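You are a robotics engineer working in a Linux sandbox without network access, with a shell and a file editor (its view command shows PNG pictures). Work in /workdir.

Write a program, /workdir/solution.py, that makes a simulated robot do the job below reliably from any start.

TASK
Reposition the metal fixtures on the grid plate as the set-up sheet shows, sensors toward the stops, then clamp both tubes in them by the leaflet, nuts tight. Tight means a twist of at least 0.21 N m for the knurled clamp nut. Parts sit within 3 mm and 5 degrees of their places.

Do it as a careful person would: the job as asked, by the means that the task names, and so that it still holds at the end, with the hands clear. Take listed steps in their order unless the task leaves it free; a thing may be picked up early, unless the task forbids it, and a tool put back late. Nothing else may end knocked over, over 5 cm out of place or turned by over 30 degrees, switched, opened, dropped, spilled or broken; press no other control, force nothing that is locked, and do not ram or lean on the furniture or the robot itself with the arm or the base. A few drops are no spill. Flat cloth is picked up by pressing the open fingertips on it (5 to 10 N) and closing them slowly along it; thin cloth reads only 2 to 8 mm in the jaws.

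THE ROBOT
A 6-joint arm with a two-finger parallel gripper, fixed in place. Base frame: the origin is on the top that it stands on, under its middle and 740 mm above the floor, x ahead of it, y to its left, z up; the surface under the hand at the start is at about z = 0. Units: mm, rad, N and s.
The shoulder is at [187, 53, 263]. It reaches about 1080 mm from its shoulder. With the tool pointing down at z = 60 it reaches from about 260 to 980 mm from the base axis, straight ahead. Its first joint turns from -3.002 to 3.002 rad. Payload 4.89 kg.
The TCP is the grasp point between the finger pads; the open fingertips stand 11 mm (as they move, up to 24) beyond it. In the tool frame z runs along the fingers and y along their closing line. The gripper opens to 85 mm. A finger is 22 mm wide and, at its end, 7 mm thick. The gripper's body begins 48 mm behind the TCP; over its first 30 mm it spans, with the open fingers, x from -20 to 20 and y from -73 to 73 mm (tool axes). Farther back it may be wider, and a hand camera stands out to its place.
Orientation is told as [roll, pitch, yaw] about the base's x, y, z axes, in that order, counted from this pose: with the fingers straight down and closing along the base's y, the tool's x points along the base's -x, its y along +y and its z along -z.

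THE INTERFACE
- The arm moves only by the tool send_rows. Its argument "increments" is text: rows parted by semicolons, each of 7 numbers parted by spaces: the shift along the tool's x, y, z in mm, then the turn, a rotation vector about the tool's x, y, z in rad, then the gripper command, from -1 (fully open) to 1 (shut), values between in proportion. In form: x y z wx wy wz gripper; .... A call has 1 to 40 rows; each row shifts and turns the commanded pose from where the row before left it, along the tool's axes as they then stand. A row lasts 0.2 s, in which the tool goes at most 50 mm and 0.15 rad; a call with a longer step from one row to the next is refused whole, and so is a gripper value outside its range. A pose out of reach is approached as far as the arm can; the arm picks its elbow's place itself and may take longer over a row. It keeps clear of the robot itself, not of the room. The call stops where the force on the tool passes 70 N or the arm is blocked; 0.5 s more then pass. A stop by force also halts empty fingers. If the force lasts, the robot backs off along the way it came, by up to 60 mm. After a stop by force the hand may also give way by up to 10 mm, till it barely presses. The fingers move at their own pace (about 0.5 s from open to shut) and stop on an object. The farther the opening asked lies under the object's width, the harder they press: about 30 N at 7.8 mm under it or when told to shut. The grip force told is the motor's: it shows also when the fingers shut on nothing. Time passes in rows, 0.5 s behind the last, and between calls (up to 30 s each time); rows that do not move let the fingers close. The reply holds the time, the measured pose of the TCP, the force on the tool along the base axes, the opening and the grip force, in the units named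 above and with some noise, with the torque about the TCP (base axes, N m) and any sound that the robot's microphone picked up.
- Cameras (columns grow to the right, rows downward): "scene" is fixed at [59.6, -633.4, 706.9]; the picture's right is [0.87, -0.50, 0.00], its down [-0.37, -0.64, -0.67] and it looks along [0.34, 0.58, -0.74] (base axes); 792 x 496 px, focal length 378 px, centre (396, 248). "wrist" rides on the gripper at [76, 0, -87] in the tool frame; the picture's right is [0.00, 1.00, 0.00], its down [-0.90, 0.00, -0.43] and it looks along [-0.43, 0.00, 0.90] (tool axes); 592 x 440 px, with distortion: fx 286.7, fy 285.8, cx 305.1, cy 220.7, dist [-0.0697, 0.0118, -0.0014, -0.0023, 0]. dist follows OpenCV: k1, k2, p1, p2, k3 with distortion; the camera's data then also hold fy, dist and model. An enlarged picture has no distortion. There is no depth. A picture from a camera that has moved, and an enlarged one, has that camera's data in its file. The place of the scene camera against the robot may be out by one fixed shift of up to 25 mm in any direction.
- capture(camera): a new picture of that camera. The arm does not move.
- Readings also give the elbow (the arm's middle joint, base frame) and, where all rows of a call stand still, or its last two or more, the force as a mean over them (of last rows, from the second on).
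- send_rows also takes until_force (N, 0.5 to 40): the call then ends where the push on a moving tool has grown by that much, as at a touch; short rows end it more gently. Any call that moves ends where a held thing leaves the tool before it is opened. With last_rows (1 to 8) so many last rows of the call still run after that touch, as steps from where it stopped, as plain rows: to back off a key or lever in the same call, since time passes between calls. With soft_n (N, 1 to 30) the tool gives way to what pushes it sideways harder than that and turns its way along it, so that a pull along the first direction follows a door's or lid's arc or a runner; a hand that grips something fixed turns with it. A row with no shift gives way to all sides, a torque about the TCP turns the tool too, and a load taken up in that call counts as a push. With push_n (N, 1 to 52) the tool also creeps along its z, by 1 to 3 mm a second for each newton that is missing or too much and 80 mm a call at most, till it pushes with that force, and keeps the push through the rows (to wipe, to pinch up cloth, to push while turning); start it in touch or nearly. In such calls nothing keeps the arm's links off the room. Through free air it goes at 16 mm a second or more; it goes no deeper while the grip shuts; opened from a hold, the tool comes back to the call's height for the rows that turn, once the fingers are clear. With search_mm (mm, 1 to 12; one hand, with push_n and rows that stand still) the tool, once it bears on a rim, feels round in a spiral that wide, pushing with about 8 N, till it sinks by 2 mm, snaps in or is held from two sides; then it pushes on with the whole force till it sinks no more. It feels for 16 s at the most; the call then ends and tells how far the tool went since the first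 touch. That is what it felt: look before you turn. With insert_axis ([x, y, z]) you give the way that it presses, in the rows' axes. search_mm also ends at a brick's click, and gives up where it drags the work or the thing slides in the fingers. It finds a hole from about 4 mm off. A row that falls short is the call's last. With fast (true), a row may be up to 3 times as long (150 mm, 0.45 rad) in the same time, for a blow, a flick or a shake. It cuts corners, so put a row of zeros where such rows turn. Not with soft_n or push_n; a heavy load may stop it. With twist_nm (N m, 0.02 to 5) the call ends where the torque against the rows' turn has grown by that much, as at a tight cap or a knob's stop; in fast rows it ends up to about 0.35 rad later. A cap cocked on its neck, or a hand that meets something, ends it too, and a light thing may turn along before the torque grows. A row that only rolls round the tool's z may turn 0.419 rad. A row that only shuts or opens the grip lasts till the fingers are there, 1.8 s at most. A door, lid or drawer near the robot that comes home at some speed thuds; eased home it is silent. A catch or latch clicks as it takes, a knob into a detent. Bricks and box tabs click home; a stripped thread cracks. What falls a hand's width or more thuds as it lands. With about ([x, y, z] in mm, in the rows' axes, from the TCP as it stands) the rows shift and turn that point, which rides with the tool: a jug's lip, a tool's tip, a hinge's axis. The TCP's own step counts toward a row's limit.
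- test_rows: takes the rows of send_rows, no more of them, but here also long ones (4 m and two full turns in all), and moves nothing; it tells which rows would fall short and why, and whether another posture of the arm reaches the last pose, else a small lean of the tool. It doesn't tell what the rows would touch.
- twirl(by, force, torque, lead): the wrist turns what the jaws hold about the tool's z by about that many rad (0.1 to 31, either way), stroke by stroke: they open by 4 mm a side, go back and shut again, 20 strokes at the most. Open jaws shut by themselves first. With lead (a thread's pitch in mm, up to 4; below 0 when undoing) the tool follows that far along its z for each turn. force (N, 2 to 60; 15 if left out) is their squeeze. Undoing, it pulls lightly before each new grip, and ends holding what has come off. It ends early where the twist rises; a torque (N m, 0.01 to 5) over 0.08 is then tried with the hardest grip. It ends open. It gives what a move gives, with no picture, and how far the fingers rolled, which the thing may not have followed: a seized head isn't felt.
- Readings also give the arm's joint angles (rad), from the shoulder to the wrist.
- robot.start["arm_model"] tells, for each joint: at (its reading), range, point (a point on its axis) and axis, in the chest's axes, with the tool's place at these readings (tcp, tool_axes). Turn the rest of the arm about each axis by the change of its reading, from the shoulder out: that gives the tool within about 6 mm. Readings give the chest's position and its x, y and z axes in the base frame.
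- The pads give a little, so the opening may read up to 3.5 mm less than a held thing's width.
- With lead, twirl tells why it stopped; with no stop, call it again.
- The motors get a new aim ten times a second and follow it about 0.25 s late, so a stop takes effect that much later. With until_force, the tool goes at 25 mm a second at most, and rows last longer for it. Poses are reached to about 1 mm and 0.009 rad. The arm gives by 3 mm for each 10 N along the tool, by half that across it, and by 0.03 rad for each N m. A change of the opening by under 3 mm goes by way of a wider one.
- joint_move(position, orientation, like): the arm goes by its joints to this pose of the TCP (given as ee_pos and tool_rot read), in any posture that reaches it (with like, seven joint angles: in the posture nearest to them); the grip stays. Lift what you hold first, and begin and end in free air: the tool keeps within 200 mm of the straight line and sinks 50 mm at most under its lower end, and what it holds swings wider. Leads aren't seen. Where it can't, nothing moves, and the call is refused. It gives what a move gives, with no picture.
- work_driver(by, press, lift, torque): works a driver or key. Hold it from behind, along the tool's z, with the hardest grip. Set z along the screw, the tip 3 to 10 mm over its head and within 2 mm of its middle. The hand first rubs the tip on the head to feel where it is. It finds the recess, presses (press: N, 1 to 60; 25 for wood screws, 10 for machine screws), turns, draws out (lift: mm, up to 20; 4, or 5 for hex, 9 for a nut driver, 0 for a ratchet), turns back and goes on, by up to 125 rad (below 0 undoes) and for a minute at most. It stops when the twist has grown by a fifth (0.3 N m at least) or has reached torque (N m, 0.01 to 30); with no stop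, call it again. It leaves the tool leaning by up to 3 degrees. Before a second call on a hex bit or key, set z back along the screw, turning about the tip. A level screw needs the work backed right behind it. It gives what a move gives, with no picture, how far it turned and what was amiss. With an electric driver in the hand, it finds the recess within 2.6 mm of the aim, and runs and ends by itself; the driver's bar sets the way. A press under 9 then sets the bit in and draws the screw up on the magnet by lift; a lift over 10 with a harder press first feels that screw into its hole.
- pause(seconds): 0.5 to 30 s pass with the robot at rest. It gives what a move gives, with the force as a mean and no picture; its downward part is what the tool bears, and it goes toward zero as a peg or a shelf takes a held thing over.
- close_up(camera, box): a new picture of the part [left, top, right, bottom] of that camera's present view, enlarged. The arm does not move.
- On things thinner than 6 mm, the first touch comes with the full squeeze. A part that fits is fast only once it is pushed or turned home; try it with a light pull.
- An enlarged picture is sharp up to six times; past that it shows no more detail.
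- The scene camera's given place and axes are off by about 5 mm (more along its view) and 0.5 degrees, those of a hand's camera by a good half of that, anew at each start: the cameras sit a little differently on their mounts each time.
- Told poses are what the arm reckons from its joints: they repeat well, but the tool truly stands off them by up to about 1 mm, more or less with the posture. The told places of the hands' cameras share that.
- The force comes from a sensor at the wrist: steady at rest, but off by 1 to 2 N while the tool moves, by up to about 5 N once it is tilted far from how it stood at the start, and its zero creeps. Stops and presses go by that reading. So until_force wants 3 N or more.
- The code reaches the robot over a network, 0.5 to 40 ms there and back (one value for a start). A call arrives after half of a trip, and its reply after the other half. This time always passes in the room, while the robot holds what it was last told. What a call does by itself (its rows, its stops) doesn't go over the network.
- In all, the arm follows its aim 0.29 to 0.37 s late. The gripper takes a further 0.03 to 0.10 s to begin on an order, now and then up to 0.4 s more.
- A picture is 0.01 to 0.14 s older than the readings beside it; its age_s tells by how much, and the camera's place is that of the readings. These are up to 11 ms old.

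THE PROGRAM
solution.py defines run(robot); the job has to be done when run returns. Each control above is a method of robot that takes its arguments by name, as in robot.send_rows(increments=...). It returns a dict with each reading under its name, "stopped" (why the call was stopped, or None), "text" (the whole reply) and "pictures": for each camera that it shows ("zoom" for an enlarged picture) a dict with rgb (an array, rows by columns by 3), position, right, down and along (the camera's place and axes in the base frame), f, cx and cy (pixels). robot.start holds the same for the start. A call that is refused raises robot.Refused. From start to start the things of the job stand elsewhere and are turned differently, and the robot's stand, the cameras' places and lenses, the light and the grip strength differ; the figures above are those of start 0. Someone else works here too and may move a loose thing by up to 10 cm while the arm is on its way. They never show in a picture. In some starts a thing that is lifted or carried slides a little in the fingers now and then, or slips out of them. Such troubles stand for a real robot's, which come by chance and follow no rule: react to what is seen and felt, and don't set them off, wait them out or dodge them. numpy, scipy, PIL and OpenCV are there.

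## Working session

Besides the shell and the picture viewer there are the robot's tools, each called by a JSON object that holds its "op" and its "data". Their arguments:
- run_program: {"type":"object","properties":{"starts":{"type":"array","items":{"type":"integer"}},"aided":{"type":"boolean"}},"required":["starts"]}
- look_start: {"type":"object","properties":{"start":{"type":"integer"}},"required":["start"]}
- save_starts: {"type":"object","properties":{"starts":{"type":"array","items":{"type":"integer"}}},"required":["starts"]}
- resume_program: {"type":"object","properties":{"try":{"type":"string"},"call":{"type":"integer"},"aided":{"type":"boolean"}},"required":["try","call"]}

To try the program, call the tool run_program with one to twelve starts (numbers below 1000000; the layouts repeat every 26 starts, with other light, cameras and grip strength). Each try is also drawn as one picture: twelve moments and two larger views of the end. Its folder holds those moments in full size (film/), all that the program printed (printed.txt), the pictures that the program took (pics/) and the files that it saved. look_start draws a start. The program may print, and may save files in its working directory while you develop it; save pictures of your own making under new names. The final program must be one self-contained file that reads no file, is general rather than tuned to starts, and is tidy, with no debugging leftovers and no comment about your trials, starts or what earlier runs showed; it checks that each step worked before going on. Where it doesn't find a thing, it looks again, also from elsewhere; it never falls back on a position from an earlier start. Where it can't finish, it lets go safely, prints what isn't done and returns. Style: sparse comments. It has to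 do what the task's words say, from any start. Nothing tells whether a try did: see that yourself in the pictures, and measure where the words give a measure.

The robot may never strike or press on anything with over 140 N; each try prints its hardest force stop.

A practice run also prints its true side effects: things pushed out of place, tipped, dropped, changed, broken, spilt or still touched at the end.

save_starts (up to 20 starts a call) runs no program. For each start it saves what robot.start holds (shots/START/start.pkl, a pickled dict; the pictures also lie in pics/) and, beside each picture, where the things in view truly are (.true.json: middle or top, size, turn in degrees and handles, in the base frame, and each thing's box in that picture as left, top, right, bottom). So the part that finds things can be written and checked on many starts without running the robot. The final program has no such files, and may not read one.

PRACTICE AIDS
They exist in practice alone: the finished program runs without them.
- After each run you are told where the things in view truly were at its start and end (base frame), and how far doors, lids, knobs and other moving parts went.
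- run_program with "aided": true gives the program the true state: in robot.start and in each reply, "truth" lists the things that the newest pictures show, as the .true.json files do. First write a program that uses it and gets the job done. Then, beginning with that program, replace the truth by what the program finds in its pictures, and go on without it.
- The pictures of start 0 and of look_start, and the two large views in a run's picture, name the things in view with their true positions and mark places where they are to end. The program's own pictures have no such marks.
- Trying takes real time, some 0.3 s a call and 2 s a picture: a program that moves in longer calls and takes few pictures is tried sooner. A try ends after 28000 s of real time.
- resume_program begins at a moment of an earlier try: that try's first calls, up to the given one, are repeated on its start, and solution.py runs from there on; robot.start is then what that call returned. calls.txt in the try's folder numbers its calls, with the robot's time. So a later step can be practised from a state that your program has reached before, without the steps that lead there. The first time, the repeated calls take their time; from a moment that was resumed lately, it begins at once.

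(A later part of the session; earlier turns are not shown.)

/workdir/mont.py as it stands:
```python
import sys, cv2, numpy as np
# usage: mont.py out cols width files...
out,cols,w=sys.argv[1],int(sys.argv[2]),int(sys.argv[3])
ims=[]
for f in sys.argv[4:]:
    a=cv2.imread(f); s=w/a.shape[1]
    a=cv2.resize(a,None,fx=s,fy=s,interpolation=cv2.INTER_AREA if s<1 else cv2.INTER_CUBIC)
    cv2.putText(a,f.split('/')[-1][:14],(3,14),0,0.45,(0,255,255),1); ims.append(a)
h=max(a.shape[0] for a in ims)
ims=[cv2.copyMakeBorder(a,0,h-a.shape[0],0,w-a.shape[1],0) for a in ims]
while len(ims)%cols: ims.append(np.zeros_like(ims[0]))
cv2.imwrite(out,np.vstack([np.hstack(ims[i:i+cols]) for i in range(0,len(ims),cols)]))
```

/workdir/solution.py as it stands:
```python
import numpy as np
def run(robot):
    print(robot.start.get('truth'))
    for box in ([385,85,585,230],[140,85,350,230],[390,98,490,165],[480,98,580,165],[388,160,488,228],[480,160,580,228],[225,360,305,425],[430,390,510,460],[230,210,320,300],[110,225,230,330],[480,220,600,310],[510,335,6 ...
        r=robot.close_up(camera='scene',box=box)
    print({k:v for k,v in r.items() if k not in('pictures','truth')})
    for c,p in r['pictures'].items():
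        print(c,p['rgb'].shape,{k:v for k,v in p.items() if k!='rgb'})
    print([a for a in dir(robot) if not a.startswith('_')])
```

View /workdir/tmp/a.png

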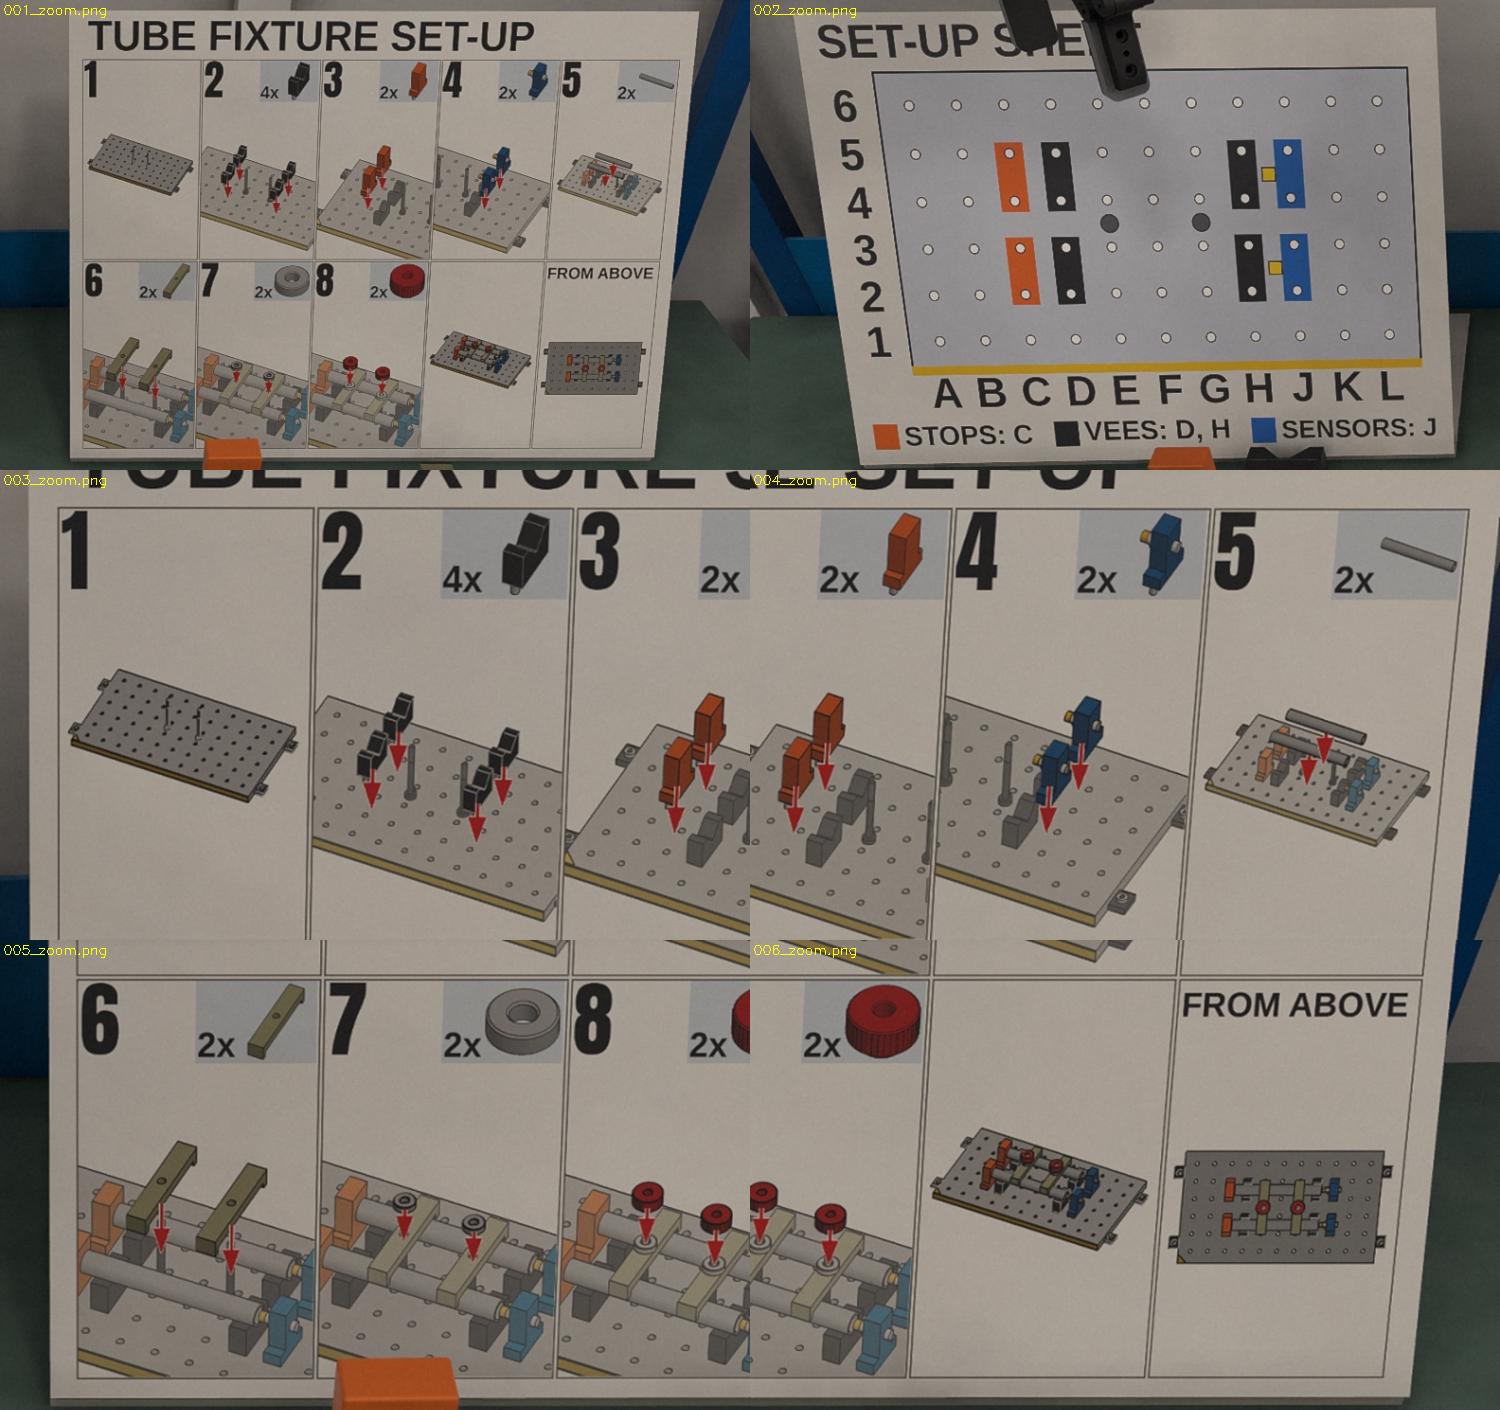

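View /workdir/tmp/b.png

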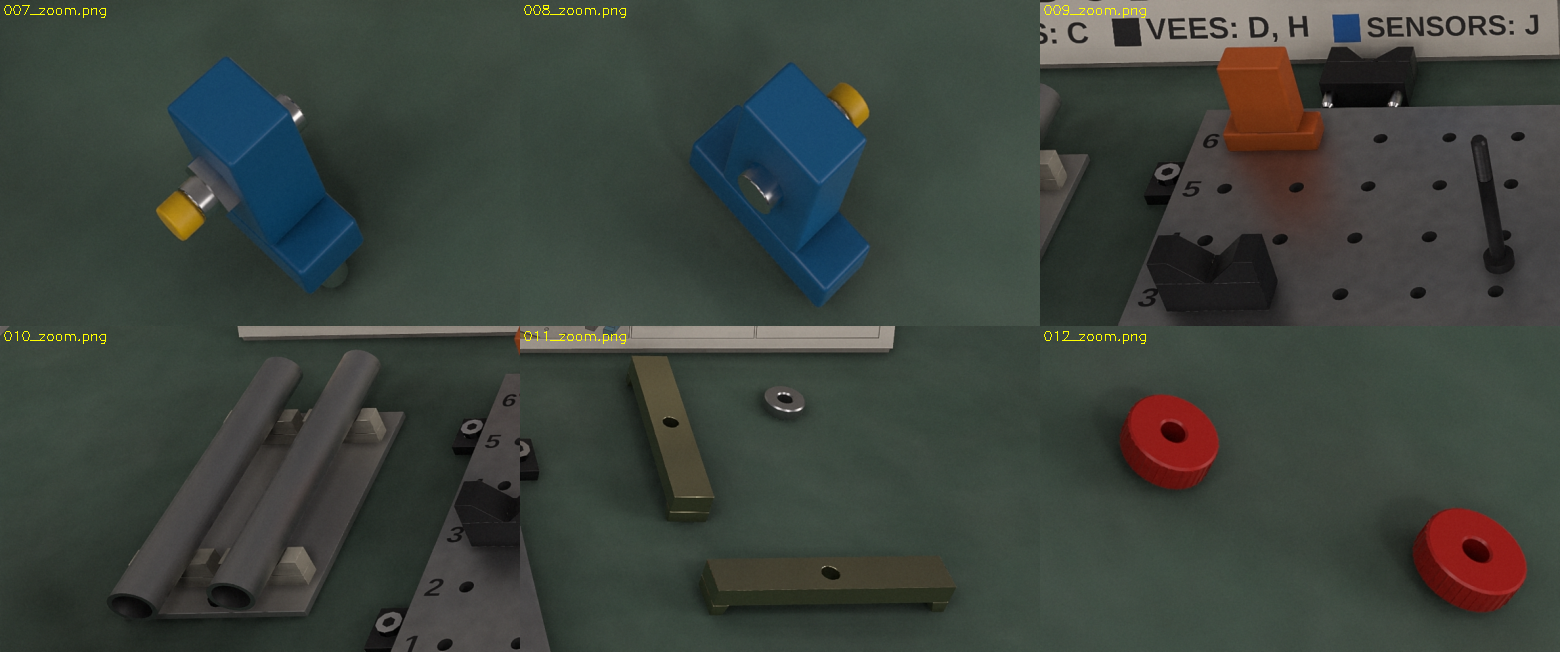

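```bash
cd /workdir && mkdir -p src exp
cat > exp/base.py <<'E'
import numpy as np, time, pickle
from scipy.spatial.transform import Rotation as Rot
DOWN=np.diag([-1.,1.,-1.])
def Rz(a): return Rot.from_rotvec([0,0,a]).as_matrix()
def Ry(a): return Rot.from_rotvec([0,a,0]).as_matrix()
def Rx(a): return Rot.from_rotvec([a,0,0]).as_matrix()
class Arm:
    def __init__(s,robot):
        s.r=robot; s.g=-1; s.upd(robot.start); s.cp=s.p.copy(); s.cR=s.R.copy()
    def upd(s,d):
        s.last=d
        s.p=np.array(d['ee_pos'],float); s.R=Rot.from_euler('xyz',d['tool_rot']).as_matrix()@DOWN
    def move(s,p,R=None,g=None,step=45,hold=0,**k):
        R=s.cR if R is None else R
        if g is not None: s.g=g
        p=np.array(p,float)
        rv=Rot.from_matrix(s.cR.T@R).as_rotvec()
        n=max(1,int(np.ceil(max(np.linalg.norm(p-s.cp)/step,np.linalg.norm(rv)/0.14))))
        rows=[];Rc=s.cR
        for i in range(n):
            d=Rc.T@(p-s.cp)/n
            rows.append(' '.join('%.4f'%v for v in (*d,*(rv/n),s.g))); Rc=Rc@Rot.from_rotvec(rv/n).as_matrix()
        rows+=['0 0 0 0 0 0 %.3f'%s.g]*hold
        t=time.time()
        d=s.r.send_rows(increments=';'.join(rows),**k); s.upd(d); s.cp=p; s.cR=R
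        print('mv',p.round(1),'err',(s.p-p).round(1),Rot.from_matrix(s.R@R.T).as_rotvec().round(3),'F',d['contact_force'],'w',d['width'],d['finger_force'],d['stopped'],'t',d['t'],list(d['pictures']),round(time.time()-t,2))
        return d
    def camto(s,target,yaw,dist,tilt=0):
        R=Rz(yaw)@DOWN@Ry(tilt)
        al=R@np.array([-0.43,0,0.903])
        return s.move(np.array(target)-al*dist-R@np.array([76,0,-87]),R)
    def zoom(s,z):
        return s.r.close_up(camera='wrist',box=[305-296/z,220-220/z,305+296/z,220+220/z])
E
cat exp/base.py > solution.py; cat >> solution.py <<'E'
def run(robot):
    a=Arm(robot)
    c=np.array([527,-109,15.])
    for yaw,dist,tilt in ((0,420,0.44),(0.8,380,0),(-0.8,380,0.2),(-2.0,380,0.2),(-2.6,330,0.3)):
        d=a.camto(c,yaw,dist,tilt); print(d['joint angles'])
        t=time.time();d=robot.capture(camera='wrist');print(time.time()-t)
    print(a.last['text']); print(d['text'], d.keys())
    for tgt,yaws in (([457,-436,38],(-1.71,-0.14,)),([632,-448,10],(0,)),([779,-399,10],(-0.785,)),([640,-251,30],(0.785,)),([725,-166,50],(0.785,)),([429,-293,4],(0.,)),([556,-138,50],(0.785,))):
        for yaw in yaws:
            for tilt in (0.44,-0.5):
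                a.camto(tgt,yaw,280,tilt); robot.capture(camera='wrist') if tgt[0]==457 else 0; d=a.zoom(4)
    print(d['text'])
E
```

```text
(no output)
```

{"op": "run_program", "data": {"starts": [18]}}

```text
start 18: the program ran to its end; ended at 51 s after 46 calls; force stops 0; side effects: none; picture: runs/004_start18/film.png
truly, at the start (base frame, mm): vee fixture middle [385.0, 4.0, 30.0], turned -135.0 degrees; vee fixture middle [640.0, -251.0, 30.0], turned -135.0 degrees; vee fixture middle [542.0, 103.0, 10.0], turned 47.0 degrees; vee fixture middle [696.0, -194.0, 30.0], turned -135.0 degrees; end stop middle [470.0, 88.0, 43.0], turned -135.0 degrees; end stop middle [725.0, -166.0, 43.0], turned -135.0 degrees; sensor post middle [285.0, -199.0, 38.0], turned 6.0 degrees; sensor post middle [457.0, -436.0, 38.0], turned 172.0 degrees; cut tube middle [277.0, 168.0, 31.0], turned 45.0 degrees; cut tube middle [317.0, 136.0, 31.0], turned 45.0 degrees; clamp strap middle [826.0, -278.0, 10.0], turned -48.0 degrees; thick washer middle [429.0, -293.0, 4.0], turned -44.0 degrees; clamp strap middle [779.0, -399.0, 10.0], turned 45.0 degrees; thick washer middle [908.0, -312.0, 4.0], turned -144.0 degrees; knurled clamp nut middle [632.0, -448.0, 10.0], turned -168.0 degrees; knurled clamp nut middle [661.0, -546.0, 10.0], turned 117.0 degrees
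truly, at the end (base frame, mm): vee fixture middle [385.0, 4.0, 30.0], turned -135.0 degrees; vee fixture middle [640.0, -251.0, 30.0], turned -135.0 degrees; vee fixture middle [542.0, 103.0, 10.0], turned 47.0 degrees; vee fixture middle [696.0, -194.0, 30.0], turned -135.0 degrees; end stop middle [725.0, -166.0, 43.0], turned -135.0 degrees; sensor post middle [285.0, -199.0, 38.0], turned 6.0 degrees; sensor post middle [457.0, -436.0, 38.0], turned 172.0 degrees; cut tube middle [277.0, 168.0, 31.0], turned 45.0 degrees; cut tube middle [317.0, 136.0, 31.0], turned 45.0 degrees; clamp strap middle [826.0, -278.0, 10.0], turned -48.0 degrees; thick washer middle [429.0, -293.0, 4.0], turned -44.0 degrees; clamp strap middle [779.0, -399.0, 10.0], turned 45.0 degrees; thick washer middle [908.0, -312.0, 4.0], turned -144.0 degrees; knurled clamp nut middle [632.0, -448.0, 10.0], turned -168.0 degrees; knurled clamp nut middle [661.0, -546.0, 10.0], turned 117.0 degrees
16, 1.293, 1.958]
0.7608754634857178
t: 11.6
ee_pos: [527.6, -108.1, 235.7]
tool_rot: [0.0, 0.298, -2.601]
contact_force: [0.0, 0.1, 0.2]
wrist_torque: [0.01, 0.0, 0.0]
width: 85.1
finger_force: 0.0
joint angles: [-0.658, -0.012, 0.0, 2.217, 2.316, 1.293, 1.958]
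elbow: [60.0, 9.0, 688.0]
joints allow a turn about the tool's z of: [1.047, -4.887]
chest position: [0.2, 0.0, 263.1]
chest axes: [[1.0, 0.0, 0.0], [0.0, 1.0, 0.0], [0.0, 0.0, 1.0]]
taken dict_keys(['stopped', 'text', 'taken', 'pictures'])
mv [ 452.8 -466.2  207. ] err [-0.6  0.2  0.3] [ 0.002 -0.003 -0.   ] F [-0.6, 0.2, -0.3] w 85.1 0.0 None t 14.1 [] 0.77
mv [ 473.4 -318.7  162.3] err [-0.4  0.3  0.2] [ 0.001 -0.002 -0.001] F [-0.3, 0.7, 0.4] w 85.1 0.0 None t 16.3 [] 0.64
mv [ 487.2 -440.3  207. ] err [-0.4  0.2  0.3] [ 0.002 -0.002  0.001] F [-0.7, 0.6, -0.2] w 85.1 0.0 None t 19.7 [] 0.9
mv [ 339.7 -419.5  162.3] err [-0.7 -0.3  0.7] [0.001 0.004 0.004] F [0.3, -0.1, -0.9] w 85.1 0.0 None t 21.9 [] 0.65
mv [ 662.5 -448.   179. ] err [-0.8  0.7 -0.1] [-0.002  0.002  0.003] F [-0.9, 0.6, 0.5] w 85.1 0.0 None t 24.3 [] 0.75
mv [ 513.5 -448.   134.3] err [-0.8 -0.1  0.1] [-0.004  0.001  0.   ] F [0.1, 0.0, -0.6] w 85.1 0.0 None t 26.4 [] 0.76
mv [ 800.6 -420.5  179. ] err [-32.8  -2.5  -5.3] [-0.042 -0.101  0.082] F [-0.8, 0.4, 0.0] w 85.1 0.0 None t 29.2 [] 0.79
mv [ 695.2 -315.3  134.3] err [-35.9 -13.3 -19.9] [-0.046 -0.097  0.086] F [0.4, 0.6, -0.5] w 85.1 0.1 None t 31.6 [] 0.71
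mv [ 661.6 -229.5  199. ] err [-48.3 -14.4 -27.9] [-0.041 -0.097  0.085] F [-0.2, 0.5, -0.2] w 85.1 0.0 None t 34.9 [] 1.1
mv [ 556.2 -334.7  154.3] err [-35.4 -24.2 -32.7] [-0.042 -0.096  0.079] F [-0.2, 0.5, -0.8] w 85.1 0.1 None t 37.1 [] 0.63
mv [ 746.6 -144.5  219. ] err [-58.3  -6.3 -23.4] [-0.042 -0.099  0.082] F [-0.3, 0.8, -0.4] w 85.1 0.0 None t 39.2 [] 0.62
mv [ 641.2 -249.7  174.3] err [-44.7 -16.9 -28.2] [-0.043 -0.098  0.085] F [-0.2, 0.1, -0.7] w 85.1 0.0 None t 41.4 [] 0.67
mv [ 459.5 -293.   173. ] err [-39.6 -32.  -43.8] [-0.049 -0.1    0.084] F [-0.2, 0.6, 0.4] w 85.1 0.1 None t 43.9 [] 0.8
mv [ 310.5 -293.   128.3] err [-34.1 -46.3 -57.7] [-0.044 -0.1    0.083] F [0.4, 0.0, -0.7] w 85.1 0.1 None t 46.1 [] 0.67
mv [ 577.6 -116.5  219. ] err [-59.6 -20.5 -40.8] [-0.044 -0.097  0.084] F [-0.6, 0.4, 0.3] w 85.1 0.1 None t 48.6 [] 0.8
mv [ 472.2 -221.7  174.3] err [-45.5 -31.6 -45.6] [-0.048 -0.097  0.083] F [0.3, 0.3, -0.9] w 85.1 0.0 None t 50.8 [] 0.69
3.97 times; it has an f, cx and cy of its own
```

```bash
cd /workdir && head -16 runs/004_start18/printed.txt; ls runs/004_start18/pics | grep png | tr '\n' ' '; P=runs/004_start18/pics; python3 mont.py tmp/a.png 3 592 $(ls $P/*wrist.png | sed -n '2,7p'); python3 mont.py tmp/b.png 3 592 $(ls $P/*zoom.png | head -6)
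```

```text
mv [ 556.8 -109.   324. ] err [-0.5  0.  -0.5] [ 0.003 -0.002  0.001] F [-1.0, 0.6, 0.2] w 85.1 0.1 None t 2.0 [] 0.59
[-0.403, 0.288, 0.0, 1.51, 1.389, 1.737, -0.37]
0.8215513229370117
mv [ 466.1 -171.7  271.1] err [ 0.3  0.2 -0.1] [-0.003 -0.003 -0.003] F [-0.1, 0.4, -0.4] w 85.1 0.0 None t 4.1 [] 0.63
[-0.709, -0.075, 0.0, 2.107, 2.035, 1.571, -1.506]
0.7483625411987305
mv [502.8 -84.1 283.4] err [-0.2  0.4  0. ] [-0.002  0.001  0.001] F [-0.3, -0.3, -0.3] w 85.1 0.1 None t 7.3 [] 0.9
[-0.52, 0.026, 0.0, 1.932, 1.766, 1.517, 0.276]
0.9106414318084717
mv [541.5 -77.4 283.4] err [ 0.1  0.2 -0.3] [-0.003  0.001 -0.   ] F [-0.7, 0.1, -0.2] w 85.1 0.1 None t 9.8 [] 0.73
[-0.539, 0.007, 0.0, 1.998, 1.983, 1.375, 1.459]
0.7936835289001465
mv [ 527.5 -108.7  236. ] err [ 0.1  0.6 -0.3] [-0.001  0.002 -0.001] F [0.0, 0.1, 0.2] w 85.1 0.0 None t 11.6 [] 0.54
[-0.658, -0.012, 0.0, 2.217, 2.316, 1.293, 1.958]
0.7608754634857178
t: 11.6
000_scene.png 000_wrist.png 002_wrist.png 004_wrist.png 007_wrist.png 009_wrist.png 011_wrist.png 014_wrist.png 015_zoom.png 017_wrist.png 018_zoom.png 021_wrist.png 022_zoom.png 024_wrist.png 025_zoom.png 027_zoom.png 030_zoom.png 032_zoom.png 035_zoom.png 037_zoom.png 040_zoom.png 042_zoom.png 044_zoom.png 047_zoom.png 049_zoom.png 051_zoom.png 054_zoom.png 
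```

View /workdir/tmp/a.png

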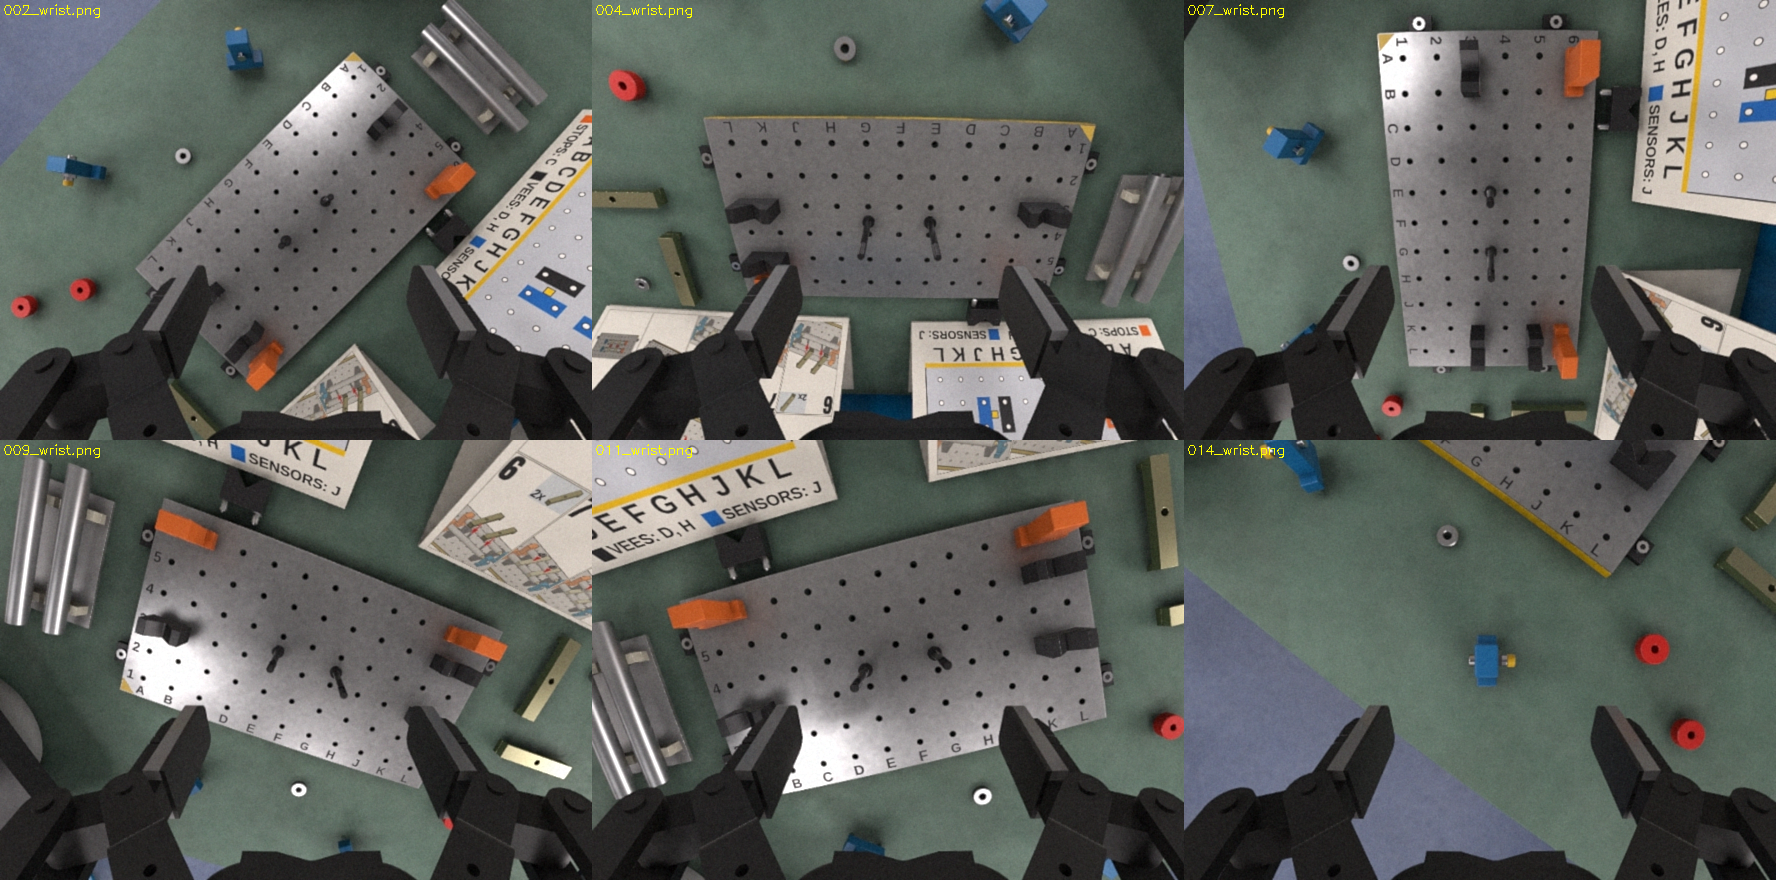

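View /workdir/tmp/b.png

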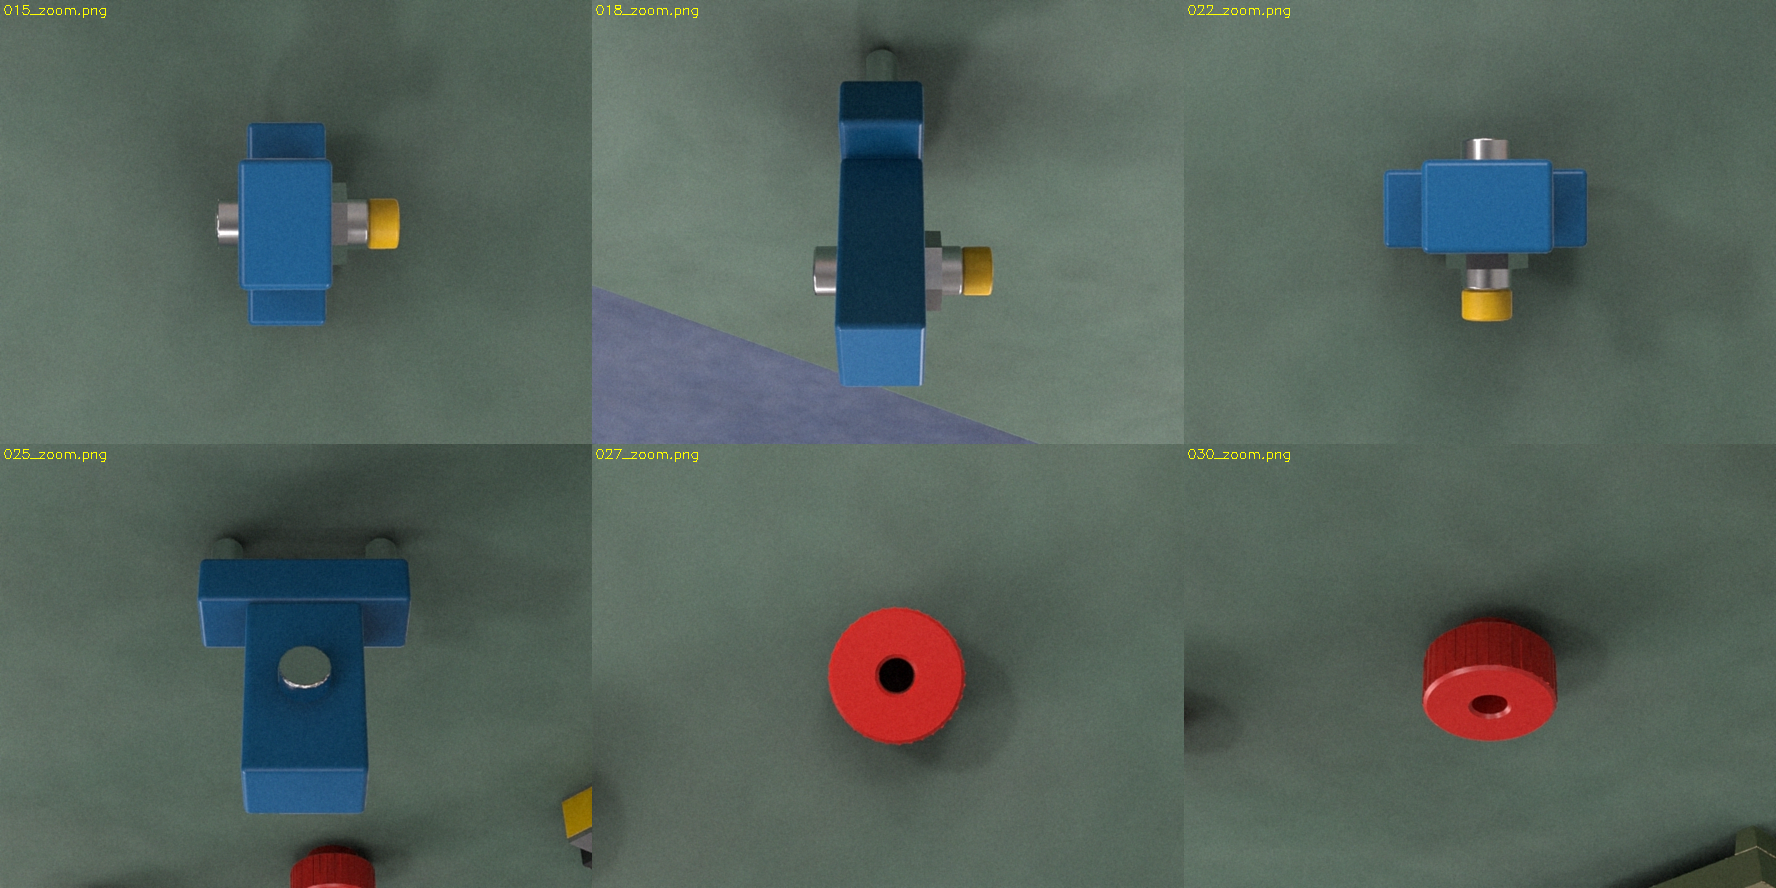

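```bash
cd /workdir && cat > src/a_base.py <<'E'
"""Sets up the tube fixture: vees, stops, sensors, tubes, straps, washers, nuts.

Lengths are in mm. Poses are 4x4 matrices in the robot's base frame unless named otherwise.
The plate frame has x along the letters, y along the row numbers and z = 0 on the bench.
"""
import itertools

import cv2
import numpy as np
from scipy import ndimage
from scipy.optimize import least_squares
from scipy.spatial import ConvexHull, cKDTree
from scipy.spatial.transform import Rotation

PITCH = 40.0
PLATE_TOP = 15.0
PLATE_HALF = (220.0, 125.0)
HOLES = np.array([[(i - 5) * PITCH, (j - 2.5) * PITCH, PLATE_TOP] for i in range(11) for j in range(6)])
STUDS = np.array([[-PITCH, 0.0], [PITCH, 0.0]])
X, Y, Z = np.eye(3)


class Failed(Exception):
    pass


# ---------------------------------------------------------------- geometry

def turn(vector):
    return cv2.Rodrigues(np.asarray(vector, float))[0]


def turn_of(matrix):
    return Rotation.from_matrix(matrix[:3, :3]).as_rotvec()


def pose(position=(0, 0, 0), axes=None):
    T = np.eye(4)
    T[:3, 3] = position
    if axes is not None:
        T[:3, :3] = axes
    return T


def inverse(T):
    return pose(-T[:3, :3].T @ T[:3, 3], T[:3, :3].T)


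def apply(T, points):
    return np.asarray(points, float) @ T[:3, :3].T + T[:3, 3]


def shifted(T, by):
    return pose(T[:3, 3] + by, T[:3, :3])


def nudged(T, step):
    return pose(T[:3, 3] + step[:3], turn(step[3:]) @ T[:3, :3])


def norm(v):
    return np.linalg.norm(v, axis=-1)


def unit(v):
    v = np.asarray(v, float)
    return v / np.maximum(norm(v), 1e-9)[..., None]


def wrap(angle):
    return (angle + np.pi) % (2 * np.pi) - np.pi


def circle(radius, count):
    a = np.arange(count) * 2 * np.pi / count
    return radius * np.c_[np.cos(a), np.sin(a), np.zeros(count)]


def pointing_down(yaw=0.0, lean=0.0):
    return turn(Z * yaw) @ np.diag([-1.0, 1.0, -1.0]) @ turn(Y * lean)


# ---------------------------------------------------------------- pictures

class View:
    def __init__(self, picture, mount_error=None):
        self.rgb = np.ascontiguousarray(picture["rgb"], dtype=np.uint8)
        self.size = np.array(self.rgb.shape[1::-1])
        u, _, vt = np.linalg.svd(np.array([picture[k] for k in ("right", "down", "along")], float).T)
        self.told = pose(picture["position"], u @ vt)
        self.f = np.array([picture["f"], picture.get("fy", picture["f"])], float)
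        self.centre = np.array([picture["cx"], picture["cy"]], float) - 0.5
        self.dist = np.array(picture.get("dist", np.zeros(5)), float)
        self.correct(mount_error)

    def correct(self, mount_error):
        self.pose = self.told if mount_error is None else self.told @ mount_error
        self.eye = self.pose[:3, 3]

    def project(self, points, camera=None):
        camera = self.pose if camera is None else camera
        q = (np.asarray(points, float) - camera[:3, 3]) @ camera[:3, :3]
        depth = np.maximum(q[..., 2], 1.0)
        x, y = q[..., 0] / depth, q[..., 1] / depth
        if self.dist.any():
            k1, k2, p1, p2, k3 = self.dist
            x, y = np.clip(x, -3, 3), np.clip(y, -3, 3)
            r2 = x * x + y * y
            k = 1 + r2 * (k1 + r2 * (k2 + r2 * k3))
            x, y = (x * k + 2 * p1 * x * y + p2 * (r2 + 2 * x * x),
                    y * k + p1 * (r2 + 2 * y * y) + 2 * p2 * x * y)
        return np.stack([x, y], -1) * self.f + self.centre

    def rays(self, pixels):
        K = np.array([[self.f[0], 0, self.centre[0]], [0, self.f[1], self.centre[1]], [0, 0, 1]])
        xy = cv2.undistortPoints(np.asarray(pixels, float).reshape(-1, 1, 2), K, self.dist)[:, 0]
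        return unit(np.c_[xy, np.ones(len(xy))] @ self.pose[:3, :3].T)

    def on_level(self, pixels, z):
        rays = self.rays(pixels)
        return self.eye + rays * ((z - self.eye[2]) / np.minimum(rays[:, 2], -1e-3))[:, None]

    def inside(self, pixels, margin=2):
        return np.all((pixels >= margin) & (pixels <= self.size - 1 - margin), axis=-1)

    def scale(self, point):
        """Pixels per mm at a point."""
        return self.f[0] / max((point - self.eye) @ self.pose[:3, 2], 20.0)


def sample(image, pixels):
    pixels = np.asarray(pixels, np.float32)
    flat = pixels.reshape(-1, 2)
    padded = np.resize(flat, (len(flat) // 512 + 1, 512, 2))
    values = cv2.remap(image, padded, None, cv2.INTER_LINEAR, borderMode=cv2.BORDER_REPLICATE)
    return values.reshape((-1,) + image.shape[2:])[:len(flat)].reshape(pixels.shape[:-1] + image.shape[2:])


E
cat > src/b_plate.py <<'E'
# ---------------------------------------------------------------- the grid plate

def dark_dots(view):
    """Pixels of the round dark spots that have the size of a grid hole."""
    grey = view.rgb.astype(np.float32).mean(2)
    rows, cols = np.mgrid[0:view.size[1], 0:view.size[0]]
    smooth = cv2.GaussianBlur(grey, (0, 0), 1.2)
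    lowest = (smooth <= cv2.erode(smooth, np.ones((5, 5)))) & (smooth < 0.85 * cv2.blur(grey, (21, 21)))
    if not lowest.any():
        return np.zeros((0, 2))
    spots = view.on_level(np.c_[cols[lowest], rows[lowest]], PLATE_TOP)
    spots = spots[norm(spots - view.eye) < 1200]
    patch = np.array([[x, y, 0] for x in np.arange(-7, 7.1, 0.7) for y in np.arange(-7, 7.1, 0.7)
                      if x * x + y * y < 50])
    for _ in range(3):
        if not len(spots):
            break
        rim = view.project(spots[:, None] + circle(8.5, 16))
        around = sample(grey, rim)
        values = sample(grey, view.project(spots[:, None] + patch))
        level, floor = np.median(around, 1), values.min(1)
        good = ((floor < 0.65 * level) & (around.min(1) > 0.35 * floor + 0.65 * level)
                & view.inside(rim).all(1))
        weight = np.clip(((level[:, None] - values) / (level - floor + 1e-3)[:, None] - 0.3) / 0.5, 0, 1)
        area = weight.sum(1) * 0.49
        spots = spots + weight @ patch / (weight.sum(1)[:, None] + 1e-6)
    else:
        spots = spots[good & (area > 25) & (area < 100)]
    twins = {j for _, j in cKDTree(spots).query_pairs(5.0)} if len(spots) else set()
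    return view.project(np.delete(spots, sorted(twins), 0))


def fit_grid(spots):
    """The plate pose, up to a half turn, that explains most spots; their number; its lead over a shifted one."""
    if len(spots) < 8:
        return None, 0, 0
    xy = spots[:, :2]
    pairs = cKDTree(xy).query_pairs(PITCH + 4, output_type="ndarray")
    steps = xy[pairs[:, 0]] - xy[pairs[:, 1]]
    keep = norm(steps) > PITCH - 4
    if keep.sum() < 6:
        return None, 0, 0
    pairs, phases = pairs[keep], np.exp(4j * np.arctan2(steps[keep, 1], steps[keep, 0]))
    aligned = np.abs(np.angle(phases / phases.mean())) < 0.35
    if aligned.sum() < 6:
        return None, 0, 0
    yaw = np.angle(phases[aligned].mean()) / 4
    xy = xy[np.unique(pairs[aligned])]
    found = []
    for angle in (yaw, yaw + np.pi / 2):
        axes = turn(Z * angle)
        cells = xy @ axes[:2, :2] / PITCH
        origin = np.angle(np.exp(2j * np.pi * cells).mean(0)) / (2 * np.pi)
        index = np.round(cells - origin)
        index = np.unique(index[norm(cells - origin - index) < 0.2], axis=0)
        if len(index) < 6:
            continue
        for corner in itertools.product(*[np.arange(m - 11, m + 2) for m in np.round(np.median(index, 0))]):
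            within = np.all((index >= corner) & (index <= np.add(corner, (10, 5))), axis=1)
            middle = np.add(corner, (5, 2.5))
            found.append((within.sum() - 0.01 * norm(middle - index.mean(0)),
                          pose(axes @ np.r_[(middle + origin) * PITCH, 0], axes)))
    if len(found) < 2:
        return None, 0, 0
    found.sort(key=lambda item: -item[0])
    return found[0][1], round(found[0][0]), round(found[0][0] - found[1][0])


def match_holes(view, dots, plate, within):
    if not len(dots):
        return HOLES[:0], dots
    gap, index = cKDTree(apply(plate, HOLES)).query(view.on_level(dots, PLATE_TOP))
    return HOLES[index[gap < within]], dots[gap < within]


def facing_front(plate, views):
    """Turns the plate pose so that row 1 lies at the yellow edge."""
    def yellow(T):
        total = 0.0
        for view in views:
            rgb = view.rgb.astype(np.float32) + 8
            mask = (rgb[..., 1] > 1.6 * rgb[..., 2]) & (np.abs(rgb[..., 0] / rgb[..., 1] - 1.3) < 0.25)
            if mask.any():
                q = apply(inverse(T), view.on_level(np.argwhere(mask)[:, ::-1], PLATE_TOP / 2))
                q = q[(np.abs(q[:, 1] + PLATE_HALF[1]) < 18) & (np.abs(q[:, 0]) < PLATE_HALF[0])]
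                total += len(np.unique(np.round(q[:, 0] / 8)))
        return total
    return max((plate, plate @ pose(axes=turn(Z * np.pi))), key=yellow)


def calibrate(views, plate):
    """Fits the plate pose and the error of the hand camera's mount to the holes in several views."""
    def unpack(x):
        return pose(x[:3], turn(x[3:6])), nudged(plate, np.r_[x[6:8], 0, x[8:11]])

    def misfit(x):
        mount, T = unpack(x)
        errors = [(v.project(apply(T, holes), v.told @ mount) - seen).ravel()
                  for v, (holes, seen) in zip(views, matches)]
        return np.concatenate(errors + [x[:3] * 0.05, x[3:6] * 25, x[8:10] * 300])

    dots = [dark_dots(v) for v in views]
    x = np.zeros(11)
    for within in (14.0, 4.0, 1.5):
        matches = [match_holes(v, d, unpack(x)[1], within) for v, d in zip(views, dots)]
        x = least_squares(misfit, x, loss="soft_l1", f_scale=0.4, x_scale="jac").x
        for v in views:
            v.correct(unpack(x)[0])
    if sum(len(holes) >= 12 for holes, _ in matches) < 3:
        raise Failed("too few holes seen to calibrate the camera")
    x[8:10] = 0
    return unpack(x)


E
cat > dev.py <<'E'
import glob, json, cv2, numpy as np, pickle, os
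def lib(pat='src/*.py'):
    g={}
    for f in sorted(glob.glob('/workdir/'+pat)): exec(compile(open(f).read(),f,'exec'),g)
    return g
def pic(f):
    d=json.load(open(f[:-4]+'.json')); d['rgb']=cv2.imread(f)[:,:,::-1].copy(); return d
def truth(s):
    T={}
    for c in ('scene','wrist'):
        for t in json.load(open(f'/workdir/shots/{s%26}/pics/000_{c}.true.json'))['things']: T[(t['name'],tuple(t['centre']))]=t
    return list(T.values())
np.set_printoptions(precision=2,suppress=True,linewidth=160)
E
cat > exp/t1.py <<'E'
from dev import *
globals().update(lib())
import time
for s in range(26):
    d=pickle.load(open(f'shots/{s}/start.pkl','rb'))
    o=[]
    for c in ('scene','wrist'):
        v=View(d['pictures'][c]); dots=dark_dots(v)
        T,n,lead=fit_grid(v.on_level(dots,15)) if len(dots) else (None,0,0)
        if T is not None: T=facing_front(T,[v])
        o.append((len(dots),n,lead,None if T is None else (T[:2,3].round().tolist(),round(np.degrees(turn_of(T)[2])))))
    print(s,o)
vs=[View(pic(f)) for f in sorted(glob.glob('runs/004_start18/pics/*wrist.png'))[1:6]]
T,n,lead=fit_grid(vs[0].on_level(dark_dots(vs[0]),15)); T=facing_front(T,vs)
t=time.time();m,T=calibrate(vs,T); print(time.time()-t,m[:3,3],np.degrees(turn_of(m)),T[:3,3],np.degrees(turn_of(T)))
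for v in vs:
    h,s=match_holes(v,dark_dots(v),T,3); e=v.on_level(s,15)-apply(T,h); print(len(h),e.mean(0),e.std(0))
E
PYTHONPATH=. python3 exp/t1.py
```

```text
Traceback (most recent call last):
  File "/workdir/exp/t1.py", line 1, in <module>
    from dev import *
  File "/workdir/dev.py", line 1, in <module>
    import glob, json, cv2, numpy as np, pickle, os
ModuleNotFoundError: No module named 'cv2'
```

```bash
cd /workdir && echo $PYTHONPATH; cat > py <<'E'
#!/bin/bash
PYTHONPATH=$PYTHONPATH:/workdir exec python3 "$@"
E
chmod +x py; ./py exp/t1.py
```

```text
0 [(44, 39, 1, ([542.0, -91.0], -45)), (55, 42, 2, ([523.0, -107.0], -45))]
1 [(38, 28, 0, ([487.0, -100.0], -46)), (59, 43, 2, ([529.0, -107.0], -45))]
2 [(63, 50, 2, ([535.0, -163.0], -45)), (54, 38, 2, ([529.0, -176.0], -45))]
3 [(49, 42, 1, ([580.0, -142.0], -45)), (52, 43, 2, ([565.0, -140.0], -45))]
4 [(52, 45, 2, ([544.0, -96.0], -45)), (34, 26, 0, ([531.0, -107.0], -45))]
5 [(71, 57, 4, ([294.0, -457.0], 90)), (47, 36, 0, ([307.0, -490.0], -90))]
6 [(75, 53, 3, ([284.0, -426.0], 90)), (67, 50, 3, ([296.0, -451.0], -90))]
7 [(67, 55, 3, ([318.0, -431.0], -90)), (9, 0, 0, None)]
8 [(43, 39, 2, ([513.0, -122.0], -45)), (64, 51, 2, ([527.0, -111.0], 135))]
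9 [(50, 41, 1, ([540.0, -92.0], -44)), (34, 28, 0, ([556.0, -80.0], -45))]
10 [(65, 51, 2, ([573.0, -154.0], -45)), (64, 51, 2, ([565.0, -154.0], 135))]
11 [(49, 42, 2, ([544.0, -125.0], -45)), (54, 43, 0, ([529.0, -108.0], -45))]
12 [(73, 55, 3, ([291.0, -467.0], 91)), (66, 48, 3, ([296.0, -452.0], -90))]
13 [(49, 42, 2, ([529.0, -107.0], -45)), (69, 53, 3, ([530.0, -113.0], -45))]
14 [(79, 51, 2, ([224.0, -498.0], -89)), (69, 50, 2, ([249.0, -501.0], -90))]
15 [(62, 46, 3, ([517.0, -106.0], -45)), (37, 29, 2, ([530.0, -102.0], -45))]
16 [(70, 53, 3, ([531.0, -115.0], -45)), (41, 32, 2, ([528.0, -111.0], -45))]
17 [(45, 35, 1, ([559.0, -155.0], 135)), (61, 46, 0, ([594.0, -171.0], 135))]
18 [(61, 48, 2, ([531.0, -84.0], -45)), (66, 52, 3, ([527.0, -110.0], 135))]
19 [(70, 54, 3, ([312.0, -447.0], -90)), (41, 35, 0, ([334.0, -450.0], 90))]
20 [(63, 49, 2, ([518.0, -89.0], -45)), (68, 53, 2, ([524.0, -114.0], -45))]
21 [(69, 51, 3, ([314.0, -455.0], 90)), (64, 51, 3, ([298.0, -446.0], -90))]
22 [(74, 52, 3, ([309.0, -439.0], 90)), (67, 48, 2, ([300.0, -445.0], -90))]
23 [(11, 9, 0, ([375.0, -38.0], 135)), (62, 46, 0, ([554.0, -144.0], 135))]
24 [(64, 44, 2, ([574.0, -153.0], -45)), (73, 49, 1, ([567.0, -145.0], 135))]
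25 [(52, 45, 0, ([498.0, -93.0], -45)), (59, 46, 1, ([527.0, -109.0], -45))]
0.569075345993042 [-1.55 -1.41  5.47] [-0.1  -0.08 -0.34] [ 526.21 -109.13    0.  ] [  0.     0.   -44.76]
54 [-0.95  0.06  0.  ] [0.12 0.1  0.  ]
52 [0.43 0.27 0.  ] [0.11 0.12 0.  ]
56 [ 0.09 -0.15  0.  ] [0.18 0.22 0.  ]
54 [-0.17 -0.21  0.  ] [0.13 0.19 0.  ]
50 [ 0.29 -0.04  0.  ] [0.11 0.16 0.  ]
```

```bash
cd /workdir && cat > src/c_kin.py <<'E'
# ---------------------------------------------------------------- the arm's reach

class Kinematics:
    """Closed-form joint angles for the posture family that the arm starts in."""

    def __init__(self, start):
        model = start["arm_model"]
        used = [0, 1, 3, 4, 5, 6]
        chest = np.array([0.0, 0.0, start["chest position"][2]])
        p = np.array(model["point"])[used] + chest
        axes = np.array(model["axis"])[used]
        tcp = np.array(model["tcp"]) + chest
        self.root = p[0]
        self.side = (p[5] - p[0]) @ axes[1]
        self.upper = norm(np.cross(p[2] - p[1], axes[1]))
        self.fore = norm(np.cross(p[3] - p[2], axes[1]))
        self.neck = abs((p[5] - p[4]) @ axes[4])
        self.hand = (tcp - p[4]) @ axes[5]
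        self.limits = np.array(model["range"])[used]

    def solve(self, T):
        """Joint angles and the points shoulder, elbow and three of the wrist; None if out of reach."""
        tool_z = T[:3, 2]
        third = T[:3, 3] - self.hand * tool_z
        d = third - self.root
        radius = np.hypot(d[0], d[1])
        if radius < self.side + 40:
            return None
        swing = np.arctan2(d[1], d[0]) - np.arcsin(self.side / radius)
        out = np.array([np.cos(swing), np.sin(swing), 0.0])
        across = np.array([-out[1], out[0], 0.0])
        pitch = np.arctan2(-(tool_z @ out), -tool_z[2])
        neck = -np.cos(pitch) * out + np.sin(pitch) * Z
        second = third + self.neck * neck
        u, h = (second - self.root) @ out, second[2] - self.root[2]
        cosine = (u * u + h * h - self.upper ** 2 - self.fore ** 2) / (2 * self.upper * self.fore)
        if abs(cosine) > 1:
            return None
        elbow = np.arccos(cosine)
        lift = np.arctan2(u, h) - np.arctan2(self.fore * np.sin(elbow), self.upper + self.fore * cosine)
        q = np.array([swing, lift, elbow, lift + elbow - pitch, np.arccos(np.clip(across @ tool_z, -1, 1)),
                      np.arctan2(-(neck @ T[:3, 1]), neck @ T[:3, 0])])
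        bend = self.root + self.upper * (np.sin(lift) * out + np.cos(lift) * Z)
        return q, np.array([self.root + self.side * across, bend, second - self.side * across, second, third])

    def joints(self, T):
        """Joint angles if the pose is reached with room to spare, else None."""
        solved = self.solve(T)
        if solved is None:
            return None
        q = solved[0]
        spare = np.array([0.05, 0.05, 0.17, 0.05, 0.05, 0.06])
        fine = np.all(q > self.limits[:, 0] + spare) and np.all(q < self.limits[:, 1] - spare)
        return q if fine and 0.45 < q[4] < np.pi - 0.45 else None


E
cat > exp/t2.py <<'E'
from dev import *
globals().update(lib())
d=pickle.load(open(f'shots/18/start.pkl','rb'))
K=Kinematics(d); print(K.__dict__)
for p,yaw,tilt,q in (([556.8,-109,324],0,.44,[-0.403, 0.288, 1.51, 1.389, 1.737, -0.37]),([466.1,-171.7,271.1],.8,0,[-0.709,-0.075,2.107,2.035,1.571,-1.506]),([527.5,-108.7,236],-2.6,.3,[-0.658, -0.012, 2.217, 2.316, 1.293, 1.958])):
    print(K.solve(pose(p,pointing_down(yaw,tilt)))[0].round(3).tolist(),q)
E
./py exp/t2.py
```

```text
{'root': array([ 60. ,   0. , 263.1]), 'side': np.float64(133.92369), 'upper': np.float64(425.08370564552143), 'fore': np.float64(392.0570552660499), 'neck': np.float64(99.93264000000003), 'hand': np.float64(242.04793999999998), 'limits': array([[-2.97,  2.97],
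       [-1.66,  1.95],
       [ 0.03,  2.86],
       [-1.15,  4.76],
       [-2.97,  2.97],
       [-3.05,  3.05]])}
[-0.401, 0.289, 1.508, 1.388, 1.738, -0.366] [-0.403, 0.288, 1.51, 1.389, 1.737, -0.37]
[-0.709, -0.074, 2.104, 2.03, 1.571, -1.509] [-0.709, -0.075, 2.107, 2.035, 1.571, -1.506]
[-0.66, -0.012, 2.216, 2.315, 1.292, 1.956] [-0.658, -0.012, 2.217, 2.316, 1.293, 1.958]
```

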